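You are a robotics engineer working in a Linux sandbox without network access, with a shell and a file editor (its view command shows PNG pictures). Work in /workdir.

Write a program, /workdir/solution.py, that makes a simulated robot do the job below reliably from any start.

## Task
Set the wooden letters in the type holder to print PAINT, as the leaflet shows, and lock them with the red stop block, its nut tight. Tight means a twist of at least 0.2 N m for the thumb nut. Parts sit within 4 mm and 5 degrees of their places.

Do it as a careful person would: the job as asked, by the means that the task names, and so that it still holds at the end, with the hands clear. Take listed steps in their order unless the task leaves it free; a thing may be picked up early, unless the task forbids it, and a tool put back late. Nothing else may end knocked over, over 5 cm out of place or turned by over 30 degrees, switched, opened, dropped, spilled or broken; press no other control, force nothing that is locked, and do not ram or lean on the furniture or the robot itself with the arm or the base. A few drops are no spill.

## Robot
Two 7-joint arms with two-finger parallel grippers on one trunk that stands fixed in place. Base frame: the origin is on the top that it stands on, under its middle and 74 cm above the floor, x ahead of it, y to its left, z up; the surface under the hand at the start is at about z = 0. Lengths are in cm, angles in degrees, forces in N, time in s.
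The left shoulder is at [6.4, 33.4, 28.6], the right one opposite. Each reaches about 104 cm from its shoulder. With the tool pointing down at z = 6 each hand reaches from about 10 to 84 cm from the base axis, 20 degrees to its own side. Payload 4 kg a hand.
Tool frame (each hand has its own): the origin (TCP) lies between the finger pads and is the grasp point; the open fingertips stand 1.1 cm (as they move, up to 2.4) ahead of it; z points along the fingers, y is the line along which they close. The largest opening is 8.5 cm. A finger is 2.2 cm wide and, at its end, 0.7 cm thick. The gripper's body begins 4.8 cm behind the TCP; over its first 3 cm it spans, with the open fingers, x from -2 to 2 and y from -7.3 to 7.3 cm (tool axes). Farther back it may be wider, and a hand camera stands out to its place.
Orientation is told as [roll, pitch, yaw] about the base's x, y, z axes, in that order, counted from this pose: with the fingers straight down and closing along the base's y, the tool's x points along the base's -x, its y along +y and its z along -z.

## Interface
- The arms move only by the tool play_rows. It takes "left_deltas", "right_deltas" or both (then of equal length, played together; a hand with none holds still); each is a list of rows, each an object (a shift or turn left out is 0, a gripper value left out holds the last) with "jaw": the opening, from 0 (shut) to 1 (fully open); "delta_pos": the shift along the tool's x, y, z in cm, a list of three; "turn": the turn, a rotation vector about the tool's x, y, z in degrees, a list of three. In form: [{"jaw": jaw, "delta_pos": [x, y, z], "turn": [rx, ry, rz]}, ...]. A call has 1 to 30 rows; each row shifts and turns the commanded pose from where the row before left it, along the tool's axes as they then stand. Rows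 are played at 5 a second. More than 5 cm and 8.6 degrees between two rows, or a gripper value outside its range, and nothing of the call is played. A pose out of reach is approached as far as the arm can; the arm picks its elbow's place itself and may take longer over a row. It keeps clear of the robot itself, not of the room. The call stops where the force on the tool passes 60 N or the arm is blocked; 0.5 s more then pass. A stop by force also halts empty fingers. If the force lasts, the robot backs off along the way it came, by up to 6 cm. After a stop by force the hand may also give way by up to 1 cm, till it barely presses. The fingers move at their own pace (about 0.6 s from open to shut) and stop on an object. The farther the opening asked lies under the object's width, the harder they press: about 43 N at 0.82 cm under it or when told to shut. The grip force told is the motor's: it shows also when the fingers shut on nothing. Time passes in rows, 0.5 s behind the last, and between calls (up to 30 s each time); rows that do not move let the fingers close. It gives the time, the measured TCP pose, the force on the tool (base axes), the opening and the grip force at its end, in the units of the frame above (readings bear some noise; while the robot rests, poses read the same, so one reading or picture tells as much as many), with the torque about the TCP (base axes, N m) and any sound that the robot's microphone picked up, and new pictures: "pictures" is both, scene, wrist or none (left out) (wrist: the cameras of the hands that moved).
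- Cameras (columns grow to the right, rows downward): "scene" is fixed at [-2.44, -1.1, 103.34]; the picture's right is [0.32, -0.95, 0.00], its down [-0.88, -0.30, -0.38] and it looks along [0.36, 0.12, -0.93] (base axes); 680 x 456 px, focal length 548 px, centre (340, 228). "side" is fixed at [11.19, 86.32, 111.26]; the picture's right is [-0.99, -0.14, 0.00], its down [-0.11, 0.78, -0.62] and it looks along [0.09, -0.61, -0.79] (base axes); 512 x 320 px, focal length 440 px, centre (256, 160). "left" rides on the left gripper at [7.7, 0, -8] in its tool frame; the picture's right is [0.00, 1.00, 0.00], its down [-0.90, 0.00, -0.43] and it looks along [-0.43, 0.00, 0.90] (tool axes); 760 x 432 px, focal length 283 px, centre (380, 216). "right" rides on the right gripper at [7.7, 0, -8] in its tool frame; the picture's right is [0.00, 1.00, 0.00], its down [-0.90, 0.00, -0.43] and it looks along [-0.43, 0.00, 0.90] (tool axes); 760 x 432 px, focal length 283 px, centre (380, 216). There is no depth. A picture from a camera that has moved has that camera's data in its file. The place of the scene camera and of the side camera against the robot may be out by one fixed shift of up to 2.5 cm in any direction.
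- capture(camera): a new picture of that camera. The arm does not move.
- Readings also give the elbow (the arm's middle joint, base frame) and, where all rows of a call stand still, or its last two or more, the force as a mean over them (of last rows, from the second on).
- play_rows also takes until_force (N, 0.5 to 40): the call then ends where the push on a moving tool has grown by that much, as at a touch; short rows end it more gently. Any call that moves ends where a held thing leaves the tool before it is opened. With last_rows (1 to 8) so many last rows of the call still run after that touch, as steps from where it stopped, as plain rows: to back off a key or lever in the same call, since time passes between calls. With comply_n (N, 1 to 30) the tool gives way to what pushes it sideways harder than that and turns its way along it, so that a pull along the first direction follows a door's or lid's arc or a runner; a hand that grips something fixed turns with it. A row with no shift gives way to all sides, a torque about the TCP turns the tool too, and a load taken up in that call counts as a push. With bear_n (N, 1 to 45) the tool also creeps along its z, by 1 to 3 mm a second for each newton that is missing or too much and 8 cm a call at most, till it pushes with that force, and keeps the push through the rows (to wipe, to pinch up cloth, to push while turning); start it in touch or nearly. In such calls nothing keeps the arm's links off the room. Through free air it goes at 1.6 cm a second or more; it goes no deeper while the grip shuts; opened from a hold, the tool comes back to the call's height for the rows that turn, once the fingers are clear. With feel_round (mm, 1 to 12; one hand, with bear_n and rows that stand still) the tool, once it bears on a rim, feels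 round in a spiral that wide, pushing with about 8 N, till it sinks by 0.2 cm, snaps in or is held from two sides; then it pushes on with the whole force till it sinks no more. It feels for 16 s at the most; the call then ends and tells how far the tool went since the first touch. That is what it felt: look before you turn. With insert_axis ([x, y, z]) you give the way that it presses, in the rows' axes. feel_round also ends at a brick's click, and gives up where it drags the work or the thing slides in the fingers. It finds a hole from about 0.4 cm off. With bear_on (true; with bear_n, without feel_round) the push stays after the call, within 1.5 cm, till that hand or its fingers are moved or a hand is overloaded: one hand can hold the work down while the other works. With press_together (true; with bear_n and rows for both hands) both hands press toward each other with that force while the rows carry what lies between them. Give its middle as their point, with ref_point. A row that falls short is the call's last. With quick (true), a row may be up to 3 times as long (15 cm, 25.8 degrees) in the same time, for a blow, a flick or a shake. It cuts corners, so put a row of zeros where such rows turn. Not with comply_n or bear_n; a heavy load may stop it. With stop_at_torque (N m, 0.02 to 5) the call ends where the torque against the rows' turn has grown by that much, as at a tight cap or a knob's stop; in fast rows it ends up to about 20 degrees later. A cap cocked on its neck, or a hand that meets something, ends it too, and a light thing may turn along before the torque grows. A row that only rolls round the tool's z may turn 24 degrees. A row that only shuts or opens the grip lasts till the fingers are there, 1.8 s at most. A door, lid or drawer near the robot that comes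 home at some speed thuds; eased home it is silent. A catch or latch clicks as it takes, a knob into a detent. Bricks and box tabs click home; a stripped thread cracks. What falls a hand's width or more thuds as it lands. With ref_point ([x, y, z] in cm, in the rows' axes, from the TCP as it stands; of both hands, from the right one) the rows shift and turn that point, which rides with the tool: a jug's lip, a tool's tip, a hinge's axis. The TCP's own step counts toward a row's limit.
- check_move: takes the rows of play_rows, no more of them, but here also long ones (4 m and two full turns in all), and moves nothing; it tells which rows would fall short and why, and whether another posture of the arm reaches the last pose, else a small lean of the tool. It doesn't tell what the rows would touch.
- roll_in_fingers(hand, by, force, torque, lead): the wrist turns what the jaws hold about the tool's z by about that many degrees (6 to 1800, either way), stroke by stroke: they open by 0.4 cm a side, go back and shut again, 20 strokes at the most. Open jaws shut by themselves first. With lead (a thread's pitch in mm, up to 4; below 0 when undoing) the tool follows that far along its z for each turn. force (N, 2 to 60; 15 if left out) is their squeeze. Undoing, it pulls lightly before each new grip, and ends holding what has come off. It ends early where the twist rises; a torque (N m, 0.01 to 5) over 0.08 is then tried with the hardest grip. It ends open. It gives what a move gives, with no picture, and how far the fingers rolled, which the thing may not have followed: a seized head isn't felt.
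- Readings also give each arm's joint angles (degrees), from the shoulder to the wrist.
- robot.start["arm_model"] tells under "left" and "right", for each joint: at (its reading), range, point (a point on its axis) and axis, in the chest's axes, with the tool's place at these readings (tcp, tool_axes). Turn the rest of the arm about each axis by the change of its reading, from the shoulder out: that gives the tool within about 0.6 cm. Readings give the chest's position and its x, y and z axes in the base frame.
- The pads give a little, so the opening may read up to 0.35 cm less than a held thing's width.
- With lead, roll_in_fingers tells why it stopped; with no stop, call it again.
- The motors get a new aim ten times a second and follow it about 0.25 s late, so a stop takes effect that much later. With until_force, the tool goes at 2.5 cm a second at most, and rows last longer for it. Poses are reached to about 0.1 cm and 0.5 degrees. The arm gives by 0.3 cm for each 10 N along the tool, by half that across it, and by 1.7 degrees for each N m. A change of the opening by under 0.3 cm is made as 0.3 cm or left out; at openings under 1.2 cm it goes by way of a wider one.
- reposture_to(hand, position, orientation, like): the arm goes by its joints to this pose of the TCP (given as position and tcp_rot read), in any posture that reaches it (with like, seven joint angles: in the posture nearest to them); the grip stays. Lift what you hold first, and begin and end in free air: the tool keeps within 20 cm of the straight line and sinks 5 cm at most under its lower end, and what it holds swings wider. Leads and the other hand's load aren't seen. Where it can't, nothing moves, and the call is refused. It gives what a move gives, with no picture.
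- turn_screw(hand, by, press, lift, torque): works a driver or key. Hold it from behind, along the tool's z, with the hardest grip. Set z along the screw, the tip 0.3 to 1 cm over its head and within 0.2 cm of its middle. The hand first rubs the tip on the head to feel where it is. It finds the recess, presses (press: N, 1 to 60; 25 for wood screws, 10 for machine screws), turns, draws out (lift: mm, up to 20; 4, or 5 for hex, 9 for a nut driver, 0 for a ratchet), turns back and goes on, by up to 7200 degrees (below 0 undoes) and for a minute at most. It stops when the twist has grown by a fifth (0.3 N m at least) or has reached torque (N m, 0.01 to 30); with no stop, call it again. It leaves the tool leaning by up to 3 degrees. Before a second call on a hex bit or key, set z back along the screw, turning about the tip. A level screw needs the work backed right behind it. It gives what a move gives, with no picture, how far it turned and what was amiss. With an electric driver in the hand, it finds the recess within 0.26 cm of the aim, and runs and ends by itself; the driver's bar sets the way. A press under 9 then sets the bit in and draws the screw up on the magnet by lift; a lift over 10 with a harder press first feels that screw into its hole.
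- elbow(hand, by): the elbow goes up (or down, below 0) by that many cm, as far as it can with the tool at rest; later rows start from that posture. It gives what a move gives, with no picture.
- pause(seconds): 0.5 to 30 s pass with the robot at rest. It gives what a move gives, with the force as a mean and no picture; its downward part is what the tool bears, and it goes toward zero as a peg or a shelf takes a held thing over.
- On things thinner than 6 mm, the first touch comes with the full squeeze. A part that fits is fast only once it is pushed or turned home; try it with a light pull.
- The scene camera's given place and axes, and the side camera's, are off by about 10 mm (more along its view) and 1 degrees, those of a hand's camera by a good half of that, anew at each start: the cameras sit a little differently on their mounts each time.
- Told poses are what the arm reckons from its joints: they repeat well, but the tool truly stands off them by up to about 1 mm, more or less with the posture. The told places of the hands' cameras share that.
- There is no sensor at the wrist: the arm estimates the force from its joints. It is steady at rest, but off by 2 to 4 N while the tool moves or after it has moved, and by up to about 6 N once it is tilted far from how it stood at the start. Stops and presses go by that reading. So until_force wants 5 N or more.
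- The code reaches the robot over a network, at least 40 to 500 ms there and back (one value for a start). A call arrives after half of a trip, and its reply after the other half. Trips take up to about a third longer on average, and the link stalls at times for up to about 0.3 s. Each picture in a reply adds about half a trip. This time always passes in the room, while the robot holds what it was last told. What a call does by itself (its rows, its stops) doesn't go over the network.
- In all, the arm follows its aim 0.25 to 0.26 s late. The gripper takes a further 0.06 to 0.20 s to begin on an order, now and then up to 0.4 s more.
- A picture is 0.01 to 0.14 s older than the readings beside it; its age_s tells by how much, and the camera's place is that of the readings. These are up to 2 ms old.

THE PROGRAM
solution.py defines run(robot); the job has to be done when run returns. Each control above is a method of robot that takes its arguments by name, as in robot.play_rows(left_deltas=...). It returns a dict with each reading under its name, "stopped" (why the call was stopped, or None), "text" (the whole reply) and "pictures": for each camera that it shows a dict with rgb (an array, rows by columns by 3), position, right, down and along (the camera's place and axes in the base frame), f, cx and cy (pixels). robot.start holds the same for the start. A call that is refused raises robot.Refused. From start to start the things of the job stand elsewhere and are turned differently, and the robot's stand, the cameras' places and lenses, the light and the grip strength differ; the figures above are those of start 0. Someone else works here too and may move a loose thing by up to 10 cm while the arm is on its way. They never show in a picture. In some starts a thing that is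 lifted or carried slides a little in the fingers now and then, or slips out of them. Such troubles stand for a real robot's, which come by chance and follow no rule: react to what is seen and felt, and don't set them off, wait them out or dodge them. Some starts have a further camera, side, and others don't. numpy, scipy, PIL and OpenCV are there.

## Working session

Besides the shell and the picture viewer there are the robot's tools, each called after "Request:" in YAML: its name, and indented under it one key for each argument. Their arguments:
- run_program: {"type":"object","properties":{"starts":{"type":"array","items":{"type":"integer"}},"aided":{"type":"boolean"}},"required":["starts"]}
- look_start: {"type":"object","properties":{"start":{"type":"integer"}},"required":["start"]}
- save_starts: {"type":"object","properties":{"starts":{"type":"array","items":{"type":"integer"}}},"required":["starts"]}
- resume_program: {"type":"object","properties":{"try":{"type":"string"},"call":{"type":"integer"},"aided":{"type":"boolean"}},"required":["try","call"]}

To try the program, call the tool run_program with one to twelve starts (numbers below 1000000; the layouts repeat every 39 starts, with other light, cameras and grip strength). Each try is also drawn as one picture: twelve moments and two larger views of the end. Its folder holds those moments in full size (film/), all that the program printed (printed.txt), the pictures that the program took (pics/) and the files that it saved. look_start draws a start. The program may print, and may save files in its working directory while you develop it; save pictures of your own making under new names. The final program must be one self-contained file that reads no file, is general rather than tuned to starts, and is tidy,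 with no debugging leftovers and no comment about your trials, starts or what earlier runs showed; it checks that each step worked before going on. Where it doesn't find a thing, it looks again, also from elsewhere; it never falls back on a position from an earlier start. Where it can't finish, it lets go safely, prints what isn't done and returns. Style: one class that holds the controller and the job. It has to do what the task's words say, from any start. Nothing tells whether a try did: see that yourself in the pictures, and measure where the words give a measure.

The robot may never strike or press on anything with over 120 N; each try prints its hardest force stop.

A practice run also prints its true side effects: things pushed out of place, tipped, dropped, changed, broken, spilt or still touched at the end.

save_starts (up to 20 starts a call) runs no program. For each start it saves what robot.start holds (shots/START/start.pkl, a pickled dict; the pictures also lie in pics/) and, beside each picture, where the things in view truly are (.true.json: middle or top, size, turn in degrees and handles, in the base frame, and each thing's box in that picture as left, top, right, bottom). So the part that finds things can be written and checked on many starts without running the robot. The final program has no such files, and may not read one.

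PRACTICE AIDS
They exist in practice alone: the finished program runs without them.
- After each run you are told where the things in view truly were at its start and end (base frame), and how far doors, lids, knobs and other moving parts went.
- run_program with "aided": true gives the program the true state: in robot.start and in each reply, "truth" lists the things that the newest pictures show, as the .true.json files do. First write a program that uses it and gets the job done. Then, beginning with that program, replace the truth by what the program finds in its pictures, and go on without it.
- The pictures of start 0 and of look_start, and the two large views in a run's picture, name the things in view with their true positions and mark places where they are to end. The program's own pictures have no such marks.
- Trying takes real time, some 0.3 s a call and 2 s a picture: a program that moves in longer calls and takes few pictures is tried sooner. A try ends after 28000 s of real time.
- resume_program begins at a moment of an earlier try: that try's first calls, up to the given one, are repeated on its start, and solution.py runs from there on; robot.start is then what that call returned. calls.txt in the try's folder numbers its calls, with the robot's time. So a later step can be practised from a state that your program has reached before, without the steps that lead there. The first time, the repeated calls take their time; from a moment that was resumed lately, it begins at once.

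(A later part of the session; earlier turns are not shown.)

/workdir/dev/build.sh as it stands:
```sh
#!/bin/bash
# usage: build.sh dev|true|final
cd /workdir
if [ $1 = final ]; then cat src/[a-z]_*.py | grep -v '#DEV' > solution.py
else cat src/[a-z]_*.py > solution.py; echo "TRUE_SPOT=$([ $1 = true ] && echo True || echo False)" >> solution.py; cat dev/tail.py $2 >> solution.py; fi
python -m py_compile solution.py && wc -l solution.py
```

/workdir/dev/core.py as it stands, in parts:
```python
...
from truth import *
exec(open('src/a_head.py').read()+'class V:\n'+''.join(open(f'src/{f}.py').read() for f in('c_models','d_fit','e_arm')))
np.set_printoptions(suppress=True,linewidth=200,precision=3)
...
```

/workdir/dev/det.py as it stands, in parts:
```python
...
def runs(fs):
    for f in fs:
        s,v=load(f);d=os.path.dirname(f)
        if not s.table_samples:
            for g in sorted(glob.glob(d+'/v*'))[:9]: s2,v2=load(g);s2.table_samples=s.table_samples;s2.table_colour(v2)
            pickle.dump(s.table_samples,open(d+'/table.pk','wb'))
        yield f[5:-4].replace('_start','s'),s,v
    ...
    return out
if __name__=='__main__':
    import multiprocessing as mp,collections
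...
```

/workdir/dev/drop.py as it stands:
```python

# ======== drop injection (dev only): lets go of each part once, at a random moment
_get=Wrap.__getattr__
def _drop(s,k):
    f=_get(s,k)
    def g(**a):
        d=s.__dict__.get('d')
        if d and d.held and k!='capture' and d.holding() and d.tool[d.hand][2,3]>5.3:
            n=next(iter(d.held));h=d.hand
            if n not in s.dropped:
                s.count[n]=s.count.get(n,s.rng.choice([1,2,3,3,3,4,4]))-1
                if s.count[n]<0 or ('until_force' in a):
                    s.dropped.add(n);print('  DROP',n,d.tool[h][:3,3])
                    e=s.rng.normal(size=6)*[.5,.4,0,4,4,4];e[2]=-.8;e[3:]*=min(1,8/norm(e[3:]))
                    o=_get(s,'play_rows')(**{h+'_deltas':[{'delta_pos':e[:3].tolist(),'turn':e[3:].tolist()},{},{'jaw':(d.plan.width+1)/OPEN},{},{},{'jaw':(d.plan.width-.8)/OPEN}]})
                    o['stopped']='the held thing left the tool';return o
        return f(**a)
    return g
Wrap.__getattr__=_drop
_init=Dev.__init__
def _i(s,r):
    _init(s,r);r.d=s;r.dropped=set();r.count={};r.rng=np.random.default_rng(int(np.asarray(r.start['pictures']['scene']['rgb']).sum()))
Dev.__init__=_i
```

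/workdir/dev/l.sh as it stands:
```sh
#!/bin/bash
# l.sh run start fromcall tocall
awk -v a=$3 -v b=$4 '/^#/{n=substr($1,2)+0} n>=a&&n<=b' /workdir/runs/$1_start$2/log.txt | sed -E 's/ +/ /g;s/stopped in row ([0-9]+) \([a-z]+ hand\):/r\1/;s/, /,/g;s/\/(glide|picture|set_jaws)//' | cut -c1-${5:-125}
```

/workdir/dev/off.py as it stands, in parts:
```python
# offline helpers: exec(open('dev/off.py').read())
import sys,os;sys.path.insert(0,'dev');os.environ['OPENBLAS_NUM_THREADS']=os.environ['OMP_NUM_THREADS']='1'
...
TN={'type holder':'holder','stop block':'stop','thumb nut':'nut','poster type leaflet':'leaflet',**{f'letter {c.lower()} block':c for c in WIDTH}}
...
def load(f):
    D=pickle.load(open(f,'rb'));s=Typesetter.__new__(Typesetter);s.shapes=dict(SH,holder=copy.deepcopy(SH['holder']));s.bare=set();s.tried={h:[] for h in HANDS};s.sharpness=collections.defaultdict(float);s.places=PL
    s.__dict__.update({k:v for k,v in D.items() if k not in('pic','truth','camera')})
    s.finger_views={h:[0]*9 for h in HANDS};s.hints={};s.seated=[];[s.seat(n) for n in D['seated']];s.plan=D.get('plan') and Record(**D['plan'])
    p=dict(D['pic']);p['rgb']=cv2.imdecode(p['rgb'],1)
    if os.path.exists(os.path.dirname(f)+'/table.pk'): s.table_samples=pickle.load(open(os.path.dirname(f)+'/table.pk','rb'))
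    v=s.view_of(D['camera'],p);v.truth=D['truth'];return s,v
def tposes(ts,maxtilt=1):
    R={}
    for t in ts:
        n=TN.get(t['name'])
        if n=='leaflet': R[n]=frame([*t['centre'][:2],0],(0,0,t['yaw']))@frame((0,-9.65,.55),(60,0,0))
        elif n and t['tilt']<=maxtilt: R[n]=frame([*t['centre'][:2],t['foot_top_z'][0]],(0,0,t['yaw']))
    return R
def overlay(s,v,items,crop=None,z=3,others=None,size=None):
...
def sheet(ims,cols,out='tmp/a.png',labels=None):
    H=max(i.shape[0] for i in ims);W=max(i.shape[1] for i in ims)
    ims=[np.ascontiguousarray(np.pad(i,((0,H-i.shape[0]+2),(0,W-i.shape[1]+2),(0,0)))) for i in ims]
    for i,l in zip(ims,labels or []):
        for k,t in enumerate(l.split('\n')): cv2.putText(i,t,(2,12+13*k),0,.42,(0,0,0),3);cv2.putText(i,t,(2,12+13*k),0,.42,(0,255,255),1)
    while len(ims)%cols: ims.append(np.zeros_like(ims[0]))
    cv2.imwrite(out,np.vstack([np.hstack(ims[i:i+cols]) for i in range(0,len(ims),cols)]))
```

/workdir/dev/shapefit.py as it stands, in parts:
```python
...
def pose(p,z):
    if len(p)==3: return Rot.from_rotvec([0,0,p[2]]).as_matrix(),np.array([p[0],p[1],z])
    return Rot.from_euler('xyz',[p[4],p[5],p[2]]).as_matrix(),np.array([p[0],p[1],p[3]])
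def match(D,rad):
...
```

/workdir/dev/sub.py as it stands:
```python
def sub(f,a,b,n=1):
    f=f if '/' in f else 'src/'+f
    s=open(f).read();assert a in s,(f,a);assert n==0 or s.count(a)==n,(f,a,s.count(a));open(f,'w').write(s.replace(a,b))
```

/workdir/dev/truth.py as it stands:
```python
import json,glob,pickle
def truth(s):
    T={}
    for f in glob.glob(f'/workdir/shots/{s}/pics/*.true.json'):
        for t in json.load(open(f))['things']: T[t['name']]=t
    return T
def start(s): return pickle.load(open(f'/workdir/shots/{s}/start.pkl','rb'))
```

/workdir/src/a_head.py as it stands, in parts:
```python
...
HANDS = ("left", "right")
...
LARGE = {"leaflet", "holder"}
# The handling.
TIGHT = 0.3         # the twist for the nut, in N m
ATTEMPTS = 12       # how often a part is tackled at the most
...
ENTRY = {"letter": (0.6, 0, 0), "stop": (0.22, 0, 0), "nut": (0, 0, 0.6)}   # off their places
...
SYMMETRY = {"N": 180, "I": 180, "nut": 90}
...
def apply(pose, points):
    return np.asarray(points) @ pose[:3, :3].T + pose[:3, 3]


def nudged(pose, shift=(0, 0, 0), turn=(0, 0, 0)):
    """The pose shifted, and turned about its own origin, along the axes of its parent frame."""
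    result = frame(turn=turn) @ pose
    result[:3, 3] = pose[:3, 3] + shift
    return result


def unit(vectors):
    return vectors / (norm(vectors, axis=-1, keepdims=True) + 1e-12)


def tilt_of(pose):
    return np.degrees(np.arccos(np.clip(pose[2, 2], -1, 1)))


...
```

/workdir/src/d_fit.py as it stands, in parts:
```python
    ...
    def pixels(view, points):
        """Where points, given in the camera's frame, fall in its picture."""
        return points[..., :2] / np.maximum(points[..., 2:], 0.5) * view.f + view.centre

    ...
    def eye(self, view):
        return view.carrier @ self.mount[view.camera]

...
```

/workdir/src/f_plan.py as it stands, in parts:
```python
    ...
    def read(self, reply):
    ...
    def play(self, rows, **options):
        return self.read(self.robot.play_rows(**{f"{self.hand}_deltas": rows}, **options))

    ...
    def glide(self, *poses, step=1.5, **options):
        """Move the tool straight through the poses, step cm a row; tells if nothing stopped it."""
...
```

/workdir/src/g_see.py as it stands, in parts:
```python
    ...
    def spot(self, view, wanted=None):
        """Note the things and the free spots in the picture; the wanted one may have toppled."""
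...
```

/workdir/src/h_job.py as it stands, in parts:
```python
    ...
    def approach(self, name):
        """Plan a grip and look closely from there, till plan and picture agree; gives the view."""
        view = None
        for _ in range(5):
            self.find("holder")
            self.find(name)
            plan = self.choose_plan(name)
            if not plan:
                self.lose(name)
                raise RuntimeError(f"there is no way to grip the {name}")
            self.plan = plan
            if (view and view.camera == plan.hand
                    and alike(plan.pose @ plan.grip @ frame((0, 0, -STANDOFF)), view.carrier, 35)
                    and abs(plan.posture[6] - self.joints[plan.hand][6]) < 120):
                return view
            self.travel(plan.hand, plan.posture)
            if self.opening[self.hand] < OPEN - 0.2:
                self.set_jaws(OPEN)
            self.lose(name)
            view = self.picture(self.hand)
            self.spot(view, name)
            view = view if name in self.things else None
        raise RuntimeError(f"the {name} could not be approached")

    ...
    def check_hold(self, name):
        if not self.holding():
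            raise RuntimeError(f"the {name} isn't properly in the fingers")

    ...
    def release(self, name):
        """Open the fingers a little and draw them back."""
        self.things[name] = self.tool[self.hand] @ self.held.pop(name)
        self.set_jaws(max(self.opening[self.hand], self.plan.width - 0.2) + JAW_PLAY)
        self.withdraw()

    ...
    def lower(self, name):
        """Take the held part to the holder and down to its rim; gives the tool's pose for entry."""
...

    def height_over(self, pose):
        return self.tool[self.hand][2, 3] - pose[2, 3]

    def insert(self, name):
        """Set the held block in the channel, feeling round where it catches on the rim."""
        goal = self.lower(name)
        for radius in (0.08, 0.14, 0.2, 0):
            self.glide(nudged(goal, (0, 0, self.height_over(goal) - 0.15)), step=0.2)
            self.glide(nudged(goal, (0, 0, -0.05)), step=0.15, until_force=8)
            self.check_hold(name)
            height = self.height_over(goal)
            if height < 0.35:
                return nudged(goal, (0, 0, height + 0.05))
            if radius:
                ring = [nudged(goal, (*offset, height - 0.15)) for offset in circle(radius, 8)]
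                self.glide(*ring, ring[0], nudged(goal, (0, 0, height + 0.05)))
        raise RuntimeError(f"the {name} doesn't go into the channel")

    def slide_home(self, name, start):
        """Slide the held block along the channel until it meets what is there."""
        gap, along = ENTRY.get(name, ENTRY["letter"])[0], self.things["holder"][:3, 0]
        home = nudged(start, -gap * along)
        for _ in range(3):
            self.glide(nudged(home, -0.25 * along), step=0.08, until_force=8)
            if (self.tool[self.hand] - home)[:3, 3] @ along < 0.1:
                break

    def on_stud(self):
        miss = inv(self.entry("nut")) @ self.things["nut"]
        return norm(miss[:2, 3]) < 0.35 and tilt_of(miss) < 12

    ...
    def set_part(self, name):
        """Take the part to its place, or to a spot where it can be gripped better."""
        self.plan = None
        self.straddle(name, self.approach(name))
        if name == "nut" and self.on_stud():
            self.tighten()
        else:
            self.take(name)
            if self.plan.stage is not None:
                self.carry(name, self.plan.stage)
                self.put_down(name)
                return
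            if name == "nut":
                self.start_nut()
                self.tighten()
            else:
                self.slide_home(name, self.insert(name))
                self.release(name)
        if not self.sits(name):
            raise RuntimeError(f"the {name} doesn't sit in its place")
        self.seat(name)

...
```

View /workdir/tmp/a.png

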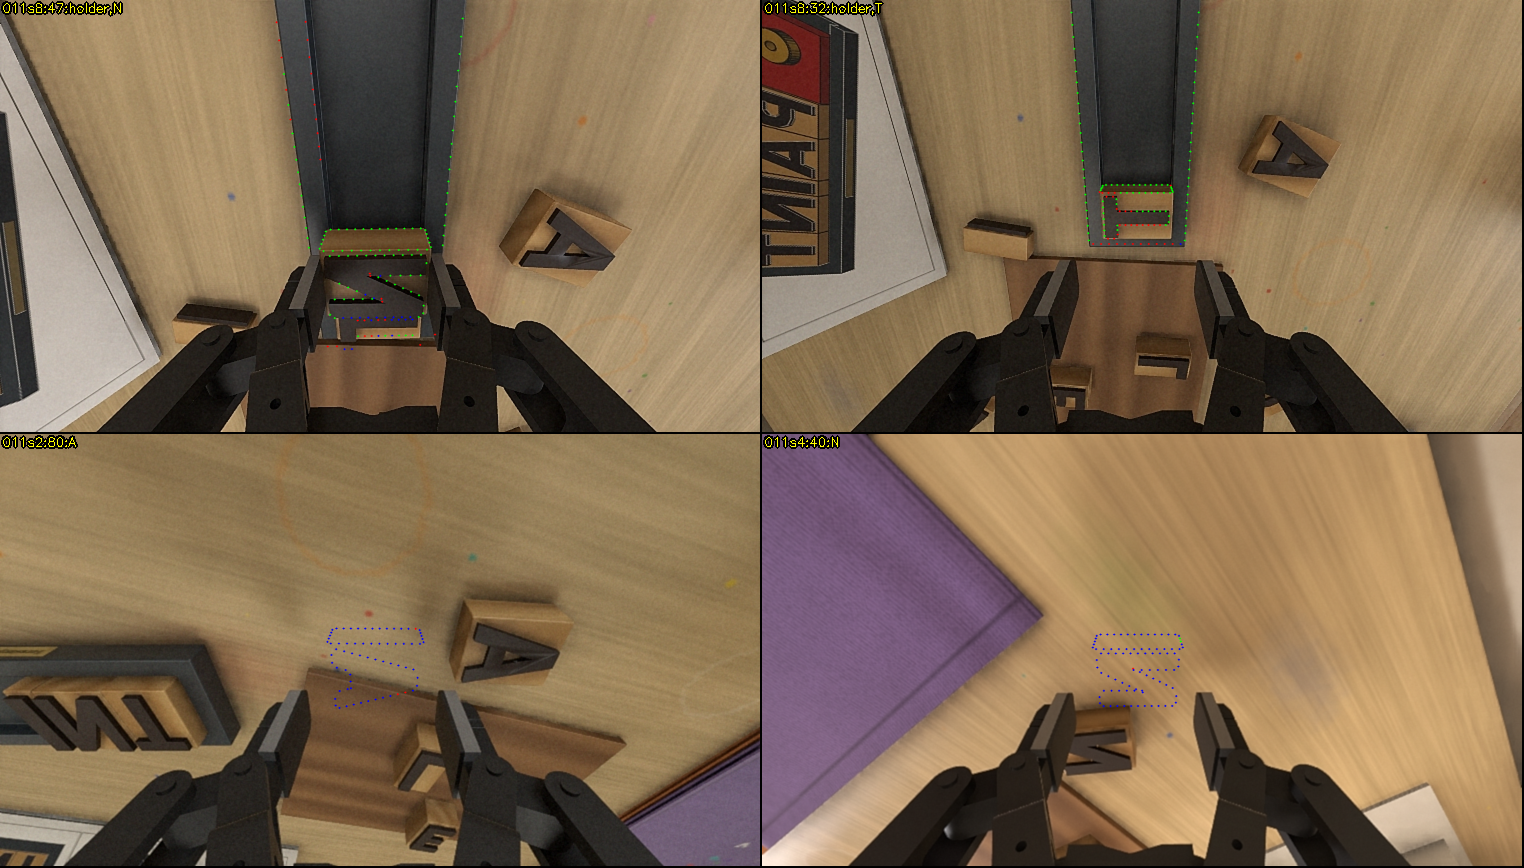

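```bash
cd /workdir; sed -n '48,51p' runs/011_start8/calls.txt | cut -c1-120; cat > solution.py <<'E'
def run(robot):
    def show(o): print(o['t'],o['left_position'],o['left_tcp_rot'],o['left_wrist_force'],[l for l in o['text'].split('\n') if not l.startswith(('t:','left','right','chest'))])
    show(robot.start)
    show(robot.play_rows(left_deltas=[{}]*4,bear_n=10,feel_round=3))
    show(robot.play_rows(left_deltas=[{}]*3))
    show(robot.play_rows(left_deltas=[{'delta_pos':[0,0,-.1]}]))
E
```

```text
48 125.1 s play_rows
49 127.5 s play_rows
50 130.2 s play_rows
51 131.0 s play_rows
```

Request:
resume_program:
  try: "011_start8"
  call: 49

```text
start 8: the program ran to its end; ended at 132 s after 3 calls; force stops 0; side effects: type n is still touched; picture: runs/012_start8/film.png
truly, at the start (base frame, cm): type holder middle [33.8, -4.2, 1.7], turned -87.0 degrees; letter t block middle [15.8, 9.7, 1.2], turned 65.0 degrees; letter n block middle [49.4, 27.2, 1.2], turned 137.0 degrees; letter i block middle [43.9, 8.3, 0.8], turned 82.0 degrees; letter a block middle [23.2, 0.8, 1.2], turned 72.0 degrees; letter p block middle [20.0, 23.2, 1.2], turned -141.0 degrees; stop block middle [39.4, -31.5, 1.5], turned 113.0 degrees; thumb nut middle [25.3, -22.2, 0.7], turned 153.0 degrees; poster type leaflet middle [59.1, -8.7, 13.3], turned -88.0 degrees; letter e block middle [39.4, 23.1, 1.8], turned -93.0 degrees; letter l block middle [30.5, 18.9, 1.8], turned -92.0 degrees; letter board middle [35.0, 21.5, 0.3], turned -90.0 degrees; stop block board middle [34.9, -34.3, 0.3], turned -84.0 degrees
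truly, at the end (base frame, cm): type holder middle [33.8, -4.2, 1.7], turned -87.0 degrees; letter t block middle [33.3, 5.1, 2.1], turned -87.0 degrees; letter n block middle [33.5, 1.0, 2.2], turned 93.0 degrees; letter i block middle [43.9, 8.3, 0.8], turned 82.0 degrees; letter a block middle [23.2, 0.8, 1.2], turned 72.0 degrees; letter p block middle [20.0, 23.2, 1.2], turned -141.0 degrees; stop block middle [39.4, -31.5, 1.5], turned 113.0 degrees; thumb nut middle [25.3, -22.2, 0.7], turned 153.0 degrees; letter l block middle [30.5, 18.9, 1.8], turned -92.0 degrees; letter board middle [35.0, 21.5, 0.3], turned -90.0 degrees; letter e block middle [39.4, 23.1, 1.8], turned -93.0 degrees; poster type leaflet middle [59.1, -8.7, 13.3], turned -88.0 degrees; stop block board middle [34.9, -34.3, 0.3], turned -84.0 degrees
127.5 [33.59, 0.87, 4.67] [0.0, 0.2, 93.1] [-1.0, 1.9, -0.9] ["stopped in row 9 (left hand): the force on the tool changed by as much as was asked; the commanded pose now lies on the row's line, as far along as the tool got"]
130.2 [33.5, 0.95, 4.04] [-0.3, -0.1, 93.1] [-0.6, 1.1, 0.1] ['the left tool went since the first touch: [-0.1, 0.04, -0.64]', 'stopped in row 4 (left hand): it sank and bears again, or is held from two sides; the commanded pose is now the measured one']
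131.4 [33.5, 0.93, 4.04] [-0.3, 0.0, 93.1] [-0.8, 0.8, -0.2] []
132.3 [33.51, 0.9, 4.14] [-0.3, -0.1, 93.1] [-0.5, 1.1, -0.9] []
```

```bash
cd /workdir; python - <<'E'
exec(open('dev/sub.py').read())
s=open('src/h_job.py').read()
a=s.index('    def height_over(');b=s.index('    def on_stud(')
s=s[:a]+'''    def insert(self, name):
        """Set the held block in the channel, feeling round if it catches, and slide it home."""
        goal = self.lower(name)
        self.glide(nudged(goal, (0, 0, (self.tool[self.hand] - goal)[2, 3] - 0.3)), step=0.2)
        self.glide(nudged(goal, (0, 0, -0.05)), step=0.15, until_force=8)
        for width in (3, 5, None):
            self.check_hold(name)
            if (self.tool[self.hand] - goal)[2, 3] < 0.35:
                break
            if not width:
                raise RuntimeError(f"the {name} doesn't go into the channel")
            self.play([{}] * 4, bear_n=10, feel_round=width)

        along = self.things["holder"][:3, 0]
        home = nudged(goal, -ENTRY.get(name, ENTRY["letter"])[0] * along)
        for push in range(3):
            gap = (self.tool[self.hand] - home)[:3, 3] @ along
            if push and gap < 0.12:
                break
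            self.glide(nudged(self.tool[self.hand], (0, 0, 0.05) - (gap + 0.25) * along),
                       step=0.08, until_force=8)
        self.release(name)

'''+s[b:]
open('src/h_job.py','w').write(s)
sub('h_job.py','''                self.slide_home(name, self.insert(name))
                self.release(name)
''','''                self.insert(name)
''')
E
dev/l.sh 011 6 153 164 200 | grep '^#'
cat > solution.py <<'E'
import numpy as np
def run(robot):
    s=robot.start;h='left' if s['left_position'][2]<12 else 'right'
    def show(o): print(o['t'],o[h+'_position'],o[h+'_wrist_force'],o[h+'_gripper_width'],[l[:170] for l in o['text'].split('\n') if not l.startswith(('t:','left','right','chest'))]);return o
    P=lambda r,**k:robot.play_rows(**{h+'_deltas':r},**k)
    P([{'delta_pos':[.2,.15,0]}])
    show(P([{'delta_pos':[0,0,.1]}]*13,until_force=6))
    for tq in (.3,.3,.3,.45,.7,1.2,3):
        show(robot.roll_in_fingers(hand=h,by=1800,force=15,torque=tq,lead=1))
E
```

```text
#153 start_nut/lower l 291.0 [25.0,-15.15,7.13] [0.1,-1.0,89.8] F [-0.2,-0.7,1.4] w 2.52 
#154 lower/aim left
#155 start_nut l 293.1 [25.11,-15.16,6.62] [-0.3,-1.5,89.8] F [0.8,-0.2,0.1] w 2.52 
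#156 start_nut l 295.5 [25.12,-15.15,6.13] [0.0,-1.3,89.8] F [1.1,-0.7,4.2] w 2.52 
#157 tighten l 359.2 [25.12,-15.4,5.91] [-0.3,1.3,-89.8] F [-0.1,-0.1,0.0] w 3.83 [40,59,-55,87,51,64,163] fingers rolled: 900.0 | strokes: 6
#158 tighten/sits left
#159 tighten l 431.6 [25.11,-15.36,5.78] [0.4,1.0,-90.4] F [0.9,-0.6,0.3] w 3.83 [40,59,-56,88,54,64,162] fingers rolled: 900.0 | strokes: 6
#160 tighten/sits left
#161 tighten l 471.5 [25.04,-15.31,5.75] [1.3,-0.4,-21.4] F [1.1,-0.8,-0.5] w 3.83 [46,53,-42,88,41,56,101] fingers rolled: 322.0 | strokes: 4 | stopped: the twist at the wrist rose to the torque aske
#162 tighten/withdraw l 473.2 [24.91,-15.42,12.75] [1.2,-0.4,-21.4] F [0.2,0.3,0.3] w 3.83 
#163 sits left
#164 travel l 477.5 [48.66,20.36,24.04] [0.6,-9.0,93.8] F [0.7,-0.4,0.2] w 3.83 [8,27,-21,87,18,74,53] 
```

Request:
resume_program:
  try: "011_start6"
  call: 154

```text
start 6: the program ran to its end; ended at 678 s after 9 calls; force stops 0; side effects: none; picture: runs/013_start6/film.png
truly, at the start (base frame, cm): type holder middle [25.0, -6.5, 1.7], turned -90.0 degrees; letter t block middle [32.0, 12.8, 1.8], turned 123.0 degrees; letter n block middle [34.6, -11.0, 1.2], turned -92.0 degrees; letter i block middle [25.9, 36.5, 1.2], turned 165.0 degrees; letter a block middle [14.2, -13.5, 1.2], turned 129.0 degrees; letter p block middle [40.2, 28.8, 1.2], turned 66.0 degrees; stop block middle [34.3, -25.4, 0.9], turned -94.0 degrees; thumb nut middle [21.6, -23.1, 1.3], turned -178.0 degrees; poster type leaflet middle [50.3, -5.0, 13.3], turned -93.0 degrees; stop block board middle [24.4, -29.7, 0.3], turned -85.0 degrees; letter e block middle [29.4, 23.1, 1.8], turned -93.0 degrees; letter l block middle [20.5, 18.9, 1.8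], turned -92.0 degrees; letter board middle [25.0, 21.5, 0.3], turned -90.0 degrees
truly, at the end (base frame, cm): type holder middle [25.0, -6.6, 1.7], turned -90.0 degrees; letter t block middle [25.0, 2.7, 2.1], turned -90.0 degrees; letter n block middle [25.0, -0.8, 2.1], turned -90.0 degrees; letter i block middle [25.0, -3.4, 2.1], turned 90.0 degrees; letter a block middle [25.0, -6.2, 2.1], turned -90.0 degrees; letter p block middle [25.0, -9.8, 2.1], turned -90.0 degrees; stop block middle [25.0, -14.4, 1.8], turned -90.0 degrees; thumb nut middle [25.0, -15.4, 3.4], turned 160.0 degrees; stop block board middle [24.4, -29.7, 0.3], turned -85.0 degrees; poster type leaflet middle [50.3, -5.0, 13.3], turned -93.0 degrees; letter l block middle [20.5, 18.9, 1.8], turned -92.0 degrees; letter board middle [25.0, 21.5, 0.3], turned -90.0 degrees; letter e block middle [29.4, 23.1, 1.8], turned -93.0 degrees
295.4 [24.97, -15.2, 6.11] [-0.4, 1.3, 1.8] 2.52 ["stopped in row 12 (left hand): the force on the tool changed by as much as was asked; the commanded pose now lies on the row's line, as far along as the tool got"]
358.1 [24.93, -15.37, 5.86] [0.0, 0.0, 1.2] 3.83 ['fingers rolled: 900.0', 'strokes: 6']
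430.0 [24.93, -15.41, 5.71] [0.3, -0.5, 0.3] 3.83 ['fingers rolled: 900.0', 'strokes: 6']
469.4 [24.97, -15.35, 5.64] [-0.5, 0.5, -1.1] 3.83 ['fingers rolled: 322.0', 'strokes: 4', 'stopped: the twist at the wrist rose to the torque asked for']
481.3 [25.01, -15.37, 5.64] [1.4, -1.1, -0.9] 3.83 ['fingers rolled: 1.0', 'strokes: 2', 'stopped: the twist at the wrist rose to the torque asked for']
553.9 [24.93, -15.35, 5.71] [1.9, 0.6, 0.3] 3.83 ['fingers rolled: 600.0', 'strokes: 7']
616.0 [25.03, -15.28, 5.83] [-0.1, 0.5, 0.5] 3.83 ['fingers rolled: 417.0', 'strokes: 7']
677.6 [25.0, -15.35, 5.96] [0.4, 0.3, 0.2] 3.8 ['fingers rolled: 850.0', 'strokes: 6']
```

```bash
cd /workdir; python - <<'E'
exec(open('dev/sub.py').read())
sub('h_job.py','''        for _ in range(5):
            reply = self.read(self.robot.roll_in_fingers(hand=self.hand, by=1800, force=15,
                                                         torque=TIGHT, lead=1.0))''','''        for margin in (1.5, 1.5, 1.5, 1.5, 1.2):
            reply = self.read(self.robot.roll_in_fingers(hand=self.hand, by=1800, force=15,
                                                         torque=margin * TIGHT, lead=1.0))''')
sub('a_head.py','TIGHT = 0.3         # the twist for the nut, in N m','TIGHT = 0.2         # the least twist for the nut, in N m')
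E
dev/build.sh dev dev/drop.py; rm -rf runs/00[3-7]* runs/01[23]*
```

```text
1415 solution.py
```

Request:
run_program:
  starts: [9,10,11,12]
  aided: true

```text
start 9: the program ran to its end; ended at 2390 s after 1062 calls; force stops 0; side effects: none; picture: runs/014_start9/film.png
truly, at the start (base frame, cm): type holder middle [36.5, -18.2, 1.7], turned -81.0 degrees; letter t block middle [37.4, 26.7, 1.2], turned -18.0 degrees; letter n block middle [12.3, 20.3, 1.2], turned 4.0 degrees; letter i block middle [21.2, -4.2, 1.2], turned -32.0 degrees; letter a block middle [25.0, -15.3, 1.2], turned 19.0 degrees; letter p block middle [49.7, 24.6, 1.2], turned -78.0 degrees; stop block middle [42.1, -41.3, 1.5], turned -124.0 degrees; thumb nut middle [21.4, -30.0, 0.7], turned -173.0 degrees; letter l block middle [30.5, 8.9, 1.8], turned -92.0 degrees; poster type leaflet middle [57.7, -14.0, 13.3], turned -89.0 degrees; letter e block middle [39.4, 13.1, 1.8], turned -93.0 degrees; letter board middle [35.0, 11.5, 0.3], turned -90.0 degrees; stop block board middle [36.7, -42.8, 0.3], turned -106.0 degrees
truly, at the end (base frame, cm): type holder middle [36.4, -17.8, 1.7], turned -81.0 degrees; letter t block middle [35.0, -8.6, 2.1], turned -81.0 degrees; letter n block middle [35.6, -12.2, 2.1], turned -81.0 degrees; letter i block middle [35.9, -14.7, 2.1], turned -81.0 degrees; letter a block middle [36.4, -17.4, 2.1], turned -81.0 degrees; letter p block middle [36.9, -21.0, 2.1], turned -81.0 degrees; stop block middle [37.6, -25.5, 1.8], turned -81.0 degrees; thumb nut middle [37.5, -25.7, 3.7], turned 136.0 degrees; purple painting shirt middle [37.0, 54.1, 0.6], its own corners (two of the hem, then the upper outer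 ends) [[20.3, 31.0, 0.8], [53.6, 31.0, 0.3], [62.1, 65.5, 0.3], [11.8, 65.5, 0.8]], the middle of its top edge [37.0, 74.4, 0.6], 100% lying open; orange painting shirt middle [33.0, 54.1, 0.2], its own corners (two of the hem, then the upper outer ends) [[16.3, 31.0, 0.2], [49.7, 31.0, 0.2], [58.2, 65.6, 0.2], [7.7, 65.6, 0.3]], the middle of its top edge [33.0, 74.4, 0.2], 100% lying open; stop block board middle [36.7, -42.8, 0.3], turned -106.0 degrees
the fingers | stop isn't properly in the fingers | stop could not be approached | stop is no longer where it was | stop could not be approached | stop could not be approached | stop is nowhere to be seen | nut isn't properly in the fingers | nut is nowhere to be seen | nut is nowhere to be seen | nut is nowhere to be seen | nut is nowhere to be seen | nut is nowhere to be seen | nut is nowhere to be seen | nut is nowhere to be seen | nut is nowhere to be seen | nut is nowhere to be seen | nut is nowhere to be seen | nut is nowhere to be seen | Not done: nut not in place, the type isn't locked. cpu 941

start 10: the program ran to its end; ended at 2318 s after 1074 calls; force stops 0; side effects: none; picture: runs/014_start10/film.png
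truly, at the start (base frame, cm): type holder middle [33.9, -6.1, 1.7], turned -103.0 degrees; letter t block middle [21.9, 3.1, 1.2], turned 172.0 degrees; letter n block middle [47.9, 24.4, 1.2], turned 134.0 degrees; letter i block middle [15.9, 9.7, 1.2], turned -153.0 degrees; letter a block middle [21.8, -14.8, 1.2], turned 64.0 degrees; letter p block middle [44.8, 9.1, 1.5], turned -41.0 degrees; stop block middle [40.8, -25.0, 1.5], turned 126.0 degrees; thumb nut middle [21.6, -22.7, 0.7], turned -103.0 degrees; letter e block middle [39.4, 23.1, 1.8], turned -93.0 degrees; letter l block middle [30.5, 18.9, 1.8], turned -92.0 degrees; letter board middle [35.0, 21.5, 0.3], turned -90.0 degrees; poster type leaflet middle [59.9, -7.6, 13.3], turned -92.0 degrees; stop block board middle [34.5, -31.4, 0.3], turned -103.0 degrees
truly, at the end (base frame, cm): type holder middle [33.9, -6.1, 1.7], turned -103.0 degrees; letter t block middle [35.9, 3.0, 2.1], turned -103.0 degrees; letter n block middle [35.2, -0.5, 2.1], turned 77.0 degrees; letter i block middle [34.5, -3.0, 2.1], turned -103.0 degrees; letter a block middle [33.9, -5.7, 2.1], turned -103.0 degrees; letter p block middle [33.2, -9.2, 2.1], turned -102.0 degrees; stop block middle [32.2, -13.7, 1.8], turned -102.0 degrees; thumb nut middle [32.6, -15.6, 3.5], turned -76.0 degrees; purple painting shirt middle [37.0, 64.1, 0.6], its own corners (two of the hem, then the upper outer ends) [[20.3, 41.0, 0.8], [53.6, 41.0, 0.3], [62.1, 75.5, 0.3], [11.8, 75.5, 0.8]], the middle of its top edge [37.0, 84.4, 0.6], 100% lying open; orange painting shirt middle [33.0, 64.1, 0.2], its own corners (two of the hem, then the upper outer ends) [[16.3, 41.0, 0.2], [49.6, 41.0, 0.2], [58.2, 75.6, 0.2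], [7.7, 75.6, 0.3]], the middle of its top edge [33.0, 84.4, 0.2], 100% lying open; stop block board middle [34.5, -31.4, 0.3], turned -103.0 degrees; letter e block middle [39.4, 23.1, 1.8], turned -93.0 degrees
it was | A isn't properly in the fingers | stop isn't properly in the fingers | stop is nowhere to be seen | stop could not be approached | stop is nowhere to be seen | stop isn't properly in the fingers | nut isn't properly in the fingers | nut is nowhere to be seen | nut is nowhere to be seen | nut is nowhere to be seen | nut is nowhere to be seen | nut is nowhere to be seen | nut is nowhere to be seen | nut is nowhere to be seen | nut is nowhere to be seen | nut is nowhere to be seen | nut is nowhere to be seen | nut is nowhere to be seen | Not done: nut not in place, the type isn't locked. cpu 863

start 11: the program ran to its end; ended at 1428 s after 565 calls; force stops 0; side effects: none; picture: runs/014_start11/film.png
truly, at the start (base frame, cm): type holder middle [30.6, 4.9, 1.7], turned -99.0 degrees; letter t block middle [8.8, 43.1, 1.2], turned -17.0 degrees; letter n block middle [28.0, 42.8, 1.8], turned -91.0 degrees; letter i block middle [17.5, 10.5, 1.2], turned 54.0 degrees; letter a block middle [38.2, 25.4, 1.8], turned -114.0 degrees; letter p block middle [45.1, 41.7, 1.2], turned -37.0 degrees; stop block middle [20.8, -17.8, 1.2], turned 73.0 degrees; thumb nut middle [14.9, 0.5, 0.7], turned -142.0 degrees; poster type leaflet middle [54.3, 1.6, 13.3], turned -88.0 degrees; letter e block middle [34.4, 33.1, 1.8], turned -93.0 degrees; letter board middle [30.0, 31.5, 0.3], turned -90.0 degrees; letter l block middle [25.5, 28.9, 1.8], turned -92.0 degrees; stop block board middle [29.3, -22.4, 0.3], turned -81.0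 degrees; purple painting shirt middle [32.0, 74.1, 0.6], its own corners (two of the hem, then the upper outer ends) [[15.3, 51.0, 0.8], [48.6, 51.0, 0.3], [57.2, 85.5, 0.3], [6.8, 85.5, 0.8]], the middle of its top edge [32.0, 94.4, 0.6], 100% lying open
truly, at the end (base frame, cm): type holder middle [30.7, 5.0, 1.7], turned -99.0 degrees; letter t block middle [32.1, 14.2, 2.1], turned -99.0 degrees; letter n block middle [31.6, 10.7, 2.1], turned -99.0 degrees; letter i block middle [31.1, 8.1, 2.1], turned 81.0 degrees; letter a block middle [30.8, 5.4, 2.1], turned -99.0 degrees; letter p block middle [30.2, 1.9, 2.1], turned -99.0 degrees; stop block middle [29.5, -2.7, 1.8], turned -99.0 degrees; thumb nut middle [29.4, -3.7, 3.4], turned -85.0 degrees; letter e block middle [34.4, 33.1, 1.8], turned -93.0 degrees; letter board middle [30.0, 31.5, 0.3], turned -90.0 degrees; purple painting shirt middle [32.0, 74.1, 0.6], its own corners (two of the hem, then the upper outer ends) [[15.3, 51.0, 0.8], [48.6, 51.0, 0.3], [57.2, 85.5, 0.3], [6.8, 85.5, 0.8]], the middle of its top edge [32.0, 94.4, 0.6], 100% lying open; pink rag middle [20.9, -69.7, 1.8], its own corners [[20.5, -73.4, 0.1], [25.3, -61.7, 0.3], [23.6, -64.4, 2.5], [14.4, -80.8, 0.1]], 29% lying open; letter l block middle [25.5, 28.9, 1.8], turned -92.0 degrees; orange painting shirt middle [28.0, 74.1, 0.2], its own corners (two of the hem, then the upper outer ends) [[11.3, 51.0, 0.2], [44.7, 51.0, 0.2], [53.2, 85.6, 0.2], [2.8, 85.6, 0.3]], the middle of its top edge [28.0, 94.4, 0.2], 100% lying open
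Setback: it found no way there; nothing moved | N isn't properly in the fingers | I isn't properly in the fingers | I could not be approached | Setback: there is no way to grip the I | I is nowhere to be seen | Setback: there is no way to grip the I | I could not be approached | A isn't properly in the fingers | held thing left the tool | stop isn't properly in the fingers | nut isn't properly in the fingers | PAINT is set and locked. cpu 414

start 12: the program ran to its end; ended at 2461 s after 897 calls; force stops 0; side effects: none; picture: runs/014_start12/film.png
truly, at the start (base frame, cm): type holder middle [25.4, -9.1, 1.7], turned -92.0 degrees; letter t block middle [13.7, 9.5, 1.5], turned -119.0 degrees; letter n block middle [2.5, 13.0, 1.2], turned 40.0 degrees; letter i block middle [20.9, 6.4, 1.2], turned -101.0 degrees; letter a block middle [34.7, -15.9, 1.2], turned 129.0 degrees; letter p block middle [27.7, 11.5, 1.8], turned -40.0 degrees; stop block middle [41.7, -41.9, 0.9], turned 4.0 degrees; thumb nut middle [12.6, -19.1, 0.7], turned -1.0 degrees; poster type leaflet middle [49.9, -7.6, 13.3], turned -89.0 degrees; stop block board middle [26.7, -33.3, 0.3], turned -97.0 degrees; letter e block middle [29.4, 23.1, 1.8], turned -93.0 degrees; letter l block middle [20.5, 18.9, 1.8], turned -92.0 degrees; letter board middle [25.0, 21.5, 0.3], turned -90.0 degrees
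truly, at the end (base frame, cm): type holder middle [25.4, -9.1, 1.7], turned -92.0 degrees; letter t block middle [25.7, 0.2, 2.1], turned -92.0 degrees; letter n block middle [25.6, -3.3, 2.1], turned 88.0 degrees; letter i block middle [25.5, -5.9, 2.1], turned -92.0 degrees; letter a block middle [25.4, -8.7, 2.1], turned -92.0 degrees; letter p block middle [25.3, -12.3, 2.1], turned -92.0 degrees; stop block middle [25.2, -16.9, 1.8], turned -92.0 degrees; thumb nut middle [25.1, -17.8, 3.4], turned -137.0 degrees; purple painting shirt middle [27.0, 64.1, 0.6], its own corners (two of the hem, then the upper outer ends) [[10.3, 41.0, 0.8], [43.6, 41.0, 0.3], [52.1, 75.5, 0.3], [1.8, 75.5, 0.8]], the middle of its top edge [27.0, 84.4, 0.6], 100% lying open; orange painting shirt middle [23.0, 64.1, 0.2], its own corners (two of the hem, then the upper outer ends) [[6.3, 41.0, 0.2], [39.6, 41.0, 0.2], [48.2, 75.6, 0.2], [-2.3, 75.6, 0.3]], the middle of its top edge [23.0, 84.4, 0.2], 100% lying open; stop block board middle [26.7, -33.3, 0.3], turned -97.0 degrees; letter e block middle [29.4, 23.1, 1.8], turned -93.0 degrees
be seen | A isn't properly in the fingers | P isn't properly in the fingers | P isn't properly in the fingers | Setback: stopped (right hand): the held thing left the tool; | held thing left the tool | nut isn't properly in the fingers | nut isn't properly in the fingers | nut didn't come tight | nut is nowhere to be seen | nut is nowhere to be seen | nut is nowhere to be seen | nut is nowhere to be seen | nut is nowhere to be seen | nut is nowhere to be seen | nut is nowhere to be seen | nut is nowhere to be seen | nut is nowhere to be seen | Not done: nut not in place, the type isn't locked. cpu 742
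```

```bash
cd /workdir; df -h . | tail -1; cat > dev/want.py <<'E'
# re-run spot on the views in which a part was wanted; usage: want.py [-n N] runs...   (collects cases into cases/)
exec(open('dev/off.py').read())
import re,shutil,multiprocessing as mp
def collect(r):
    L=open(r+'/log.txt').read().split('\n');cnt=collections.Counter()
    for a,b in zip(L,L[1:]):
        m=re.match(r'  spot (\w+)',b)
        if not m or m[1] in('None','leaflet') or a[0]!='#' or a.split()[-1] not in HANDS: continue
        f=f"{r}/v{int(a.split()[0][1:]):03d}_{a.split()[-1]}.pkl";n=m[1]
        D=pickle.load(open(f,'rb'));t=[t for t in D['truth'] or [] if TN.get(t['name'])==n]
        if not t: continue
        t=t[0];e=np.array(D['pic']['position']);d=norm(e-t['centre']);key=(n,*np.round(t['centre']),round(t['tilt']/5),d<24)
        if d>33 or cnt[key]>=2 or np.dot(unit(t['centre']-e),D['pic']['along'])<.93: continue
        cnt[key]+=1;shutil.copy(f,f"cases/{r[5:].replace('_start','s')}_{a.split()[0][1:]}_{n}.pkl")
def job(f):
    n=f[:-4].split('_')[-1];s,v=load(f);s.things.pop(n,None);t=[t for t in v.truth if TN.get(t['name'])==n][0];t0=time.process_time();s.spot(v,n);dt=time.process_time()-t0
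    def err(r):
        y=np.degrees(np.arctan2(r.pose[1,0],r.pose[0,0]))-t['yaw'];m=SYMMETRY.get(n,360);c=apply(r.pose,SH[n].corners);c=(c.min(0)+c.max(0))/2
        tl=tilt_of(r.pose);dt=abs(tl-t['tilt']) if n!='stop' else min(abs(tl-t['tilt']),abs(180-tl-t['tilt']))
        return norm(c-t['centre']),dt,abs((y+m/2)%m-m/2)*(n!='nut' and t['tilt']<50)
    good=lambda r:(np.array(err(r))<(.7,12,12)).all()
    R=[r for r in v.log if r.name==n];T=[r for r in R if r.taken];r=(T or [r for r in R if good(r)] or sorted(R,key=lambda r:err(r)[0]) or [None])[0]
    st='ok' if T and good(r) else 'WRONG' if T else 'rej' if r and good(r) else 'miss'
    P=tposes([t],180)[n];im=overlay(s,v,[(n,r.pose)] if r else [],z=3,others={k:s.things[k] for k in s.things.keys()&LARGE if k!=n});e=s.eye(v);c=s.pixels(v,apply(inv(e),t['centre']))*3;h=int(3*v.f/norm(e[:3,3]-t['centre'])*(2.4 if n=='nut' else 4.6))
    im=cv2.resize(cv2.getRectSubPix(im,(2*h,2*h),tuple(map(float,c))),(190,190),interpolation=cv2.INTER_AREA)
    return st,im,f"{f[6:-4]} {st}\nt{t['tilt']:.0f} z{t['centre'][2]}"+('\n'*11+f"d{err(r)[0]:.1f} t{tilt_of(r.pose):.0f} s{r.seen:.2f}\ne{r.edges:.2f} c{r.colours:.2f} p{r.pattern:.2f}" if r else ''),dt
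if __name__=='__main__':
    os.makedirs('cases',exist_ok=True);F=[]
    for a in sys.argv[1:]:
        if a.startswith('runs'): collect(a)
        else: F.append(a)
    with mp.Pool(2) as p: R=p.map(job,F or sorted(glob.glob('cases/*.pkl')),1)
    print(collections.Counter(r[0] for r in R),'dt',np.mean([r[3] for r in R]),max(r[3] for r in R));B=[r for r in R if r[0]!='ok' or os.environ.get('ALL')][:40]
    if B: sheet([r[1] for r in B],8,labels=[r[2] for r in B])
E
time python dev/want.py runs/014*
```

```text
/dev/vda        252G  7.4G   74G  10% /
Counter({'ok': 80, 'WRONG': 11, 'miss': 9, 'rej': 8}) dt 0.9166125981388886 1.556988586
real	1m7.291s
user	1m44.809s
sys	0m3.649s
```

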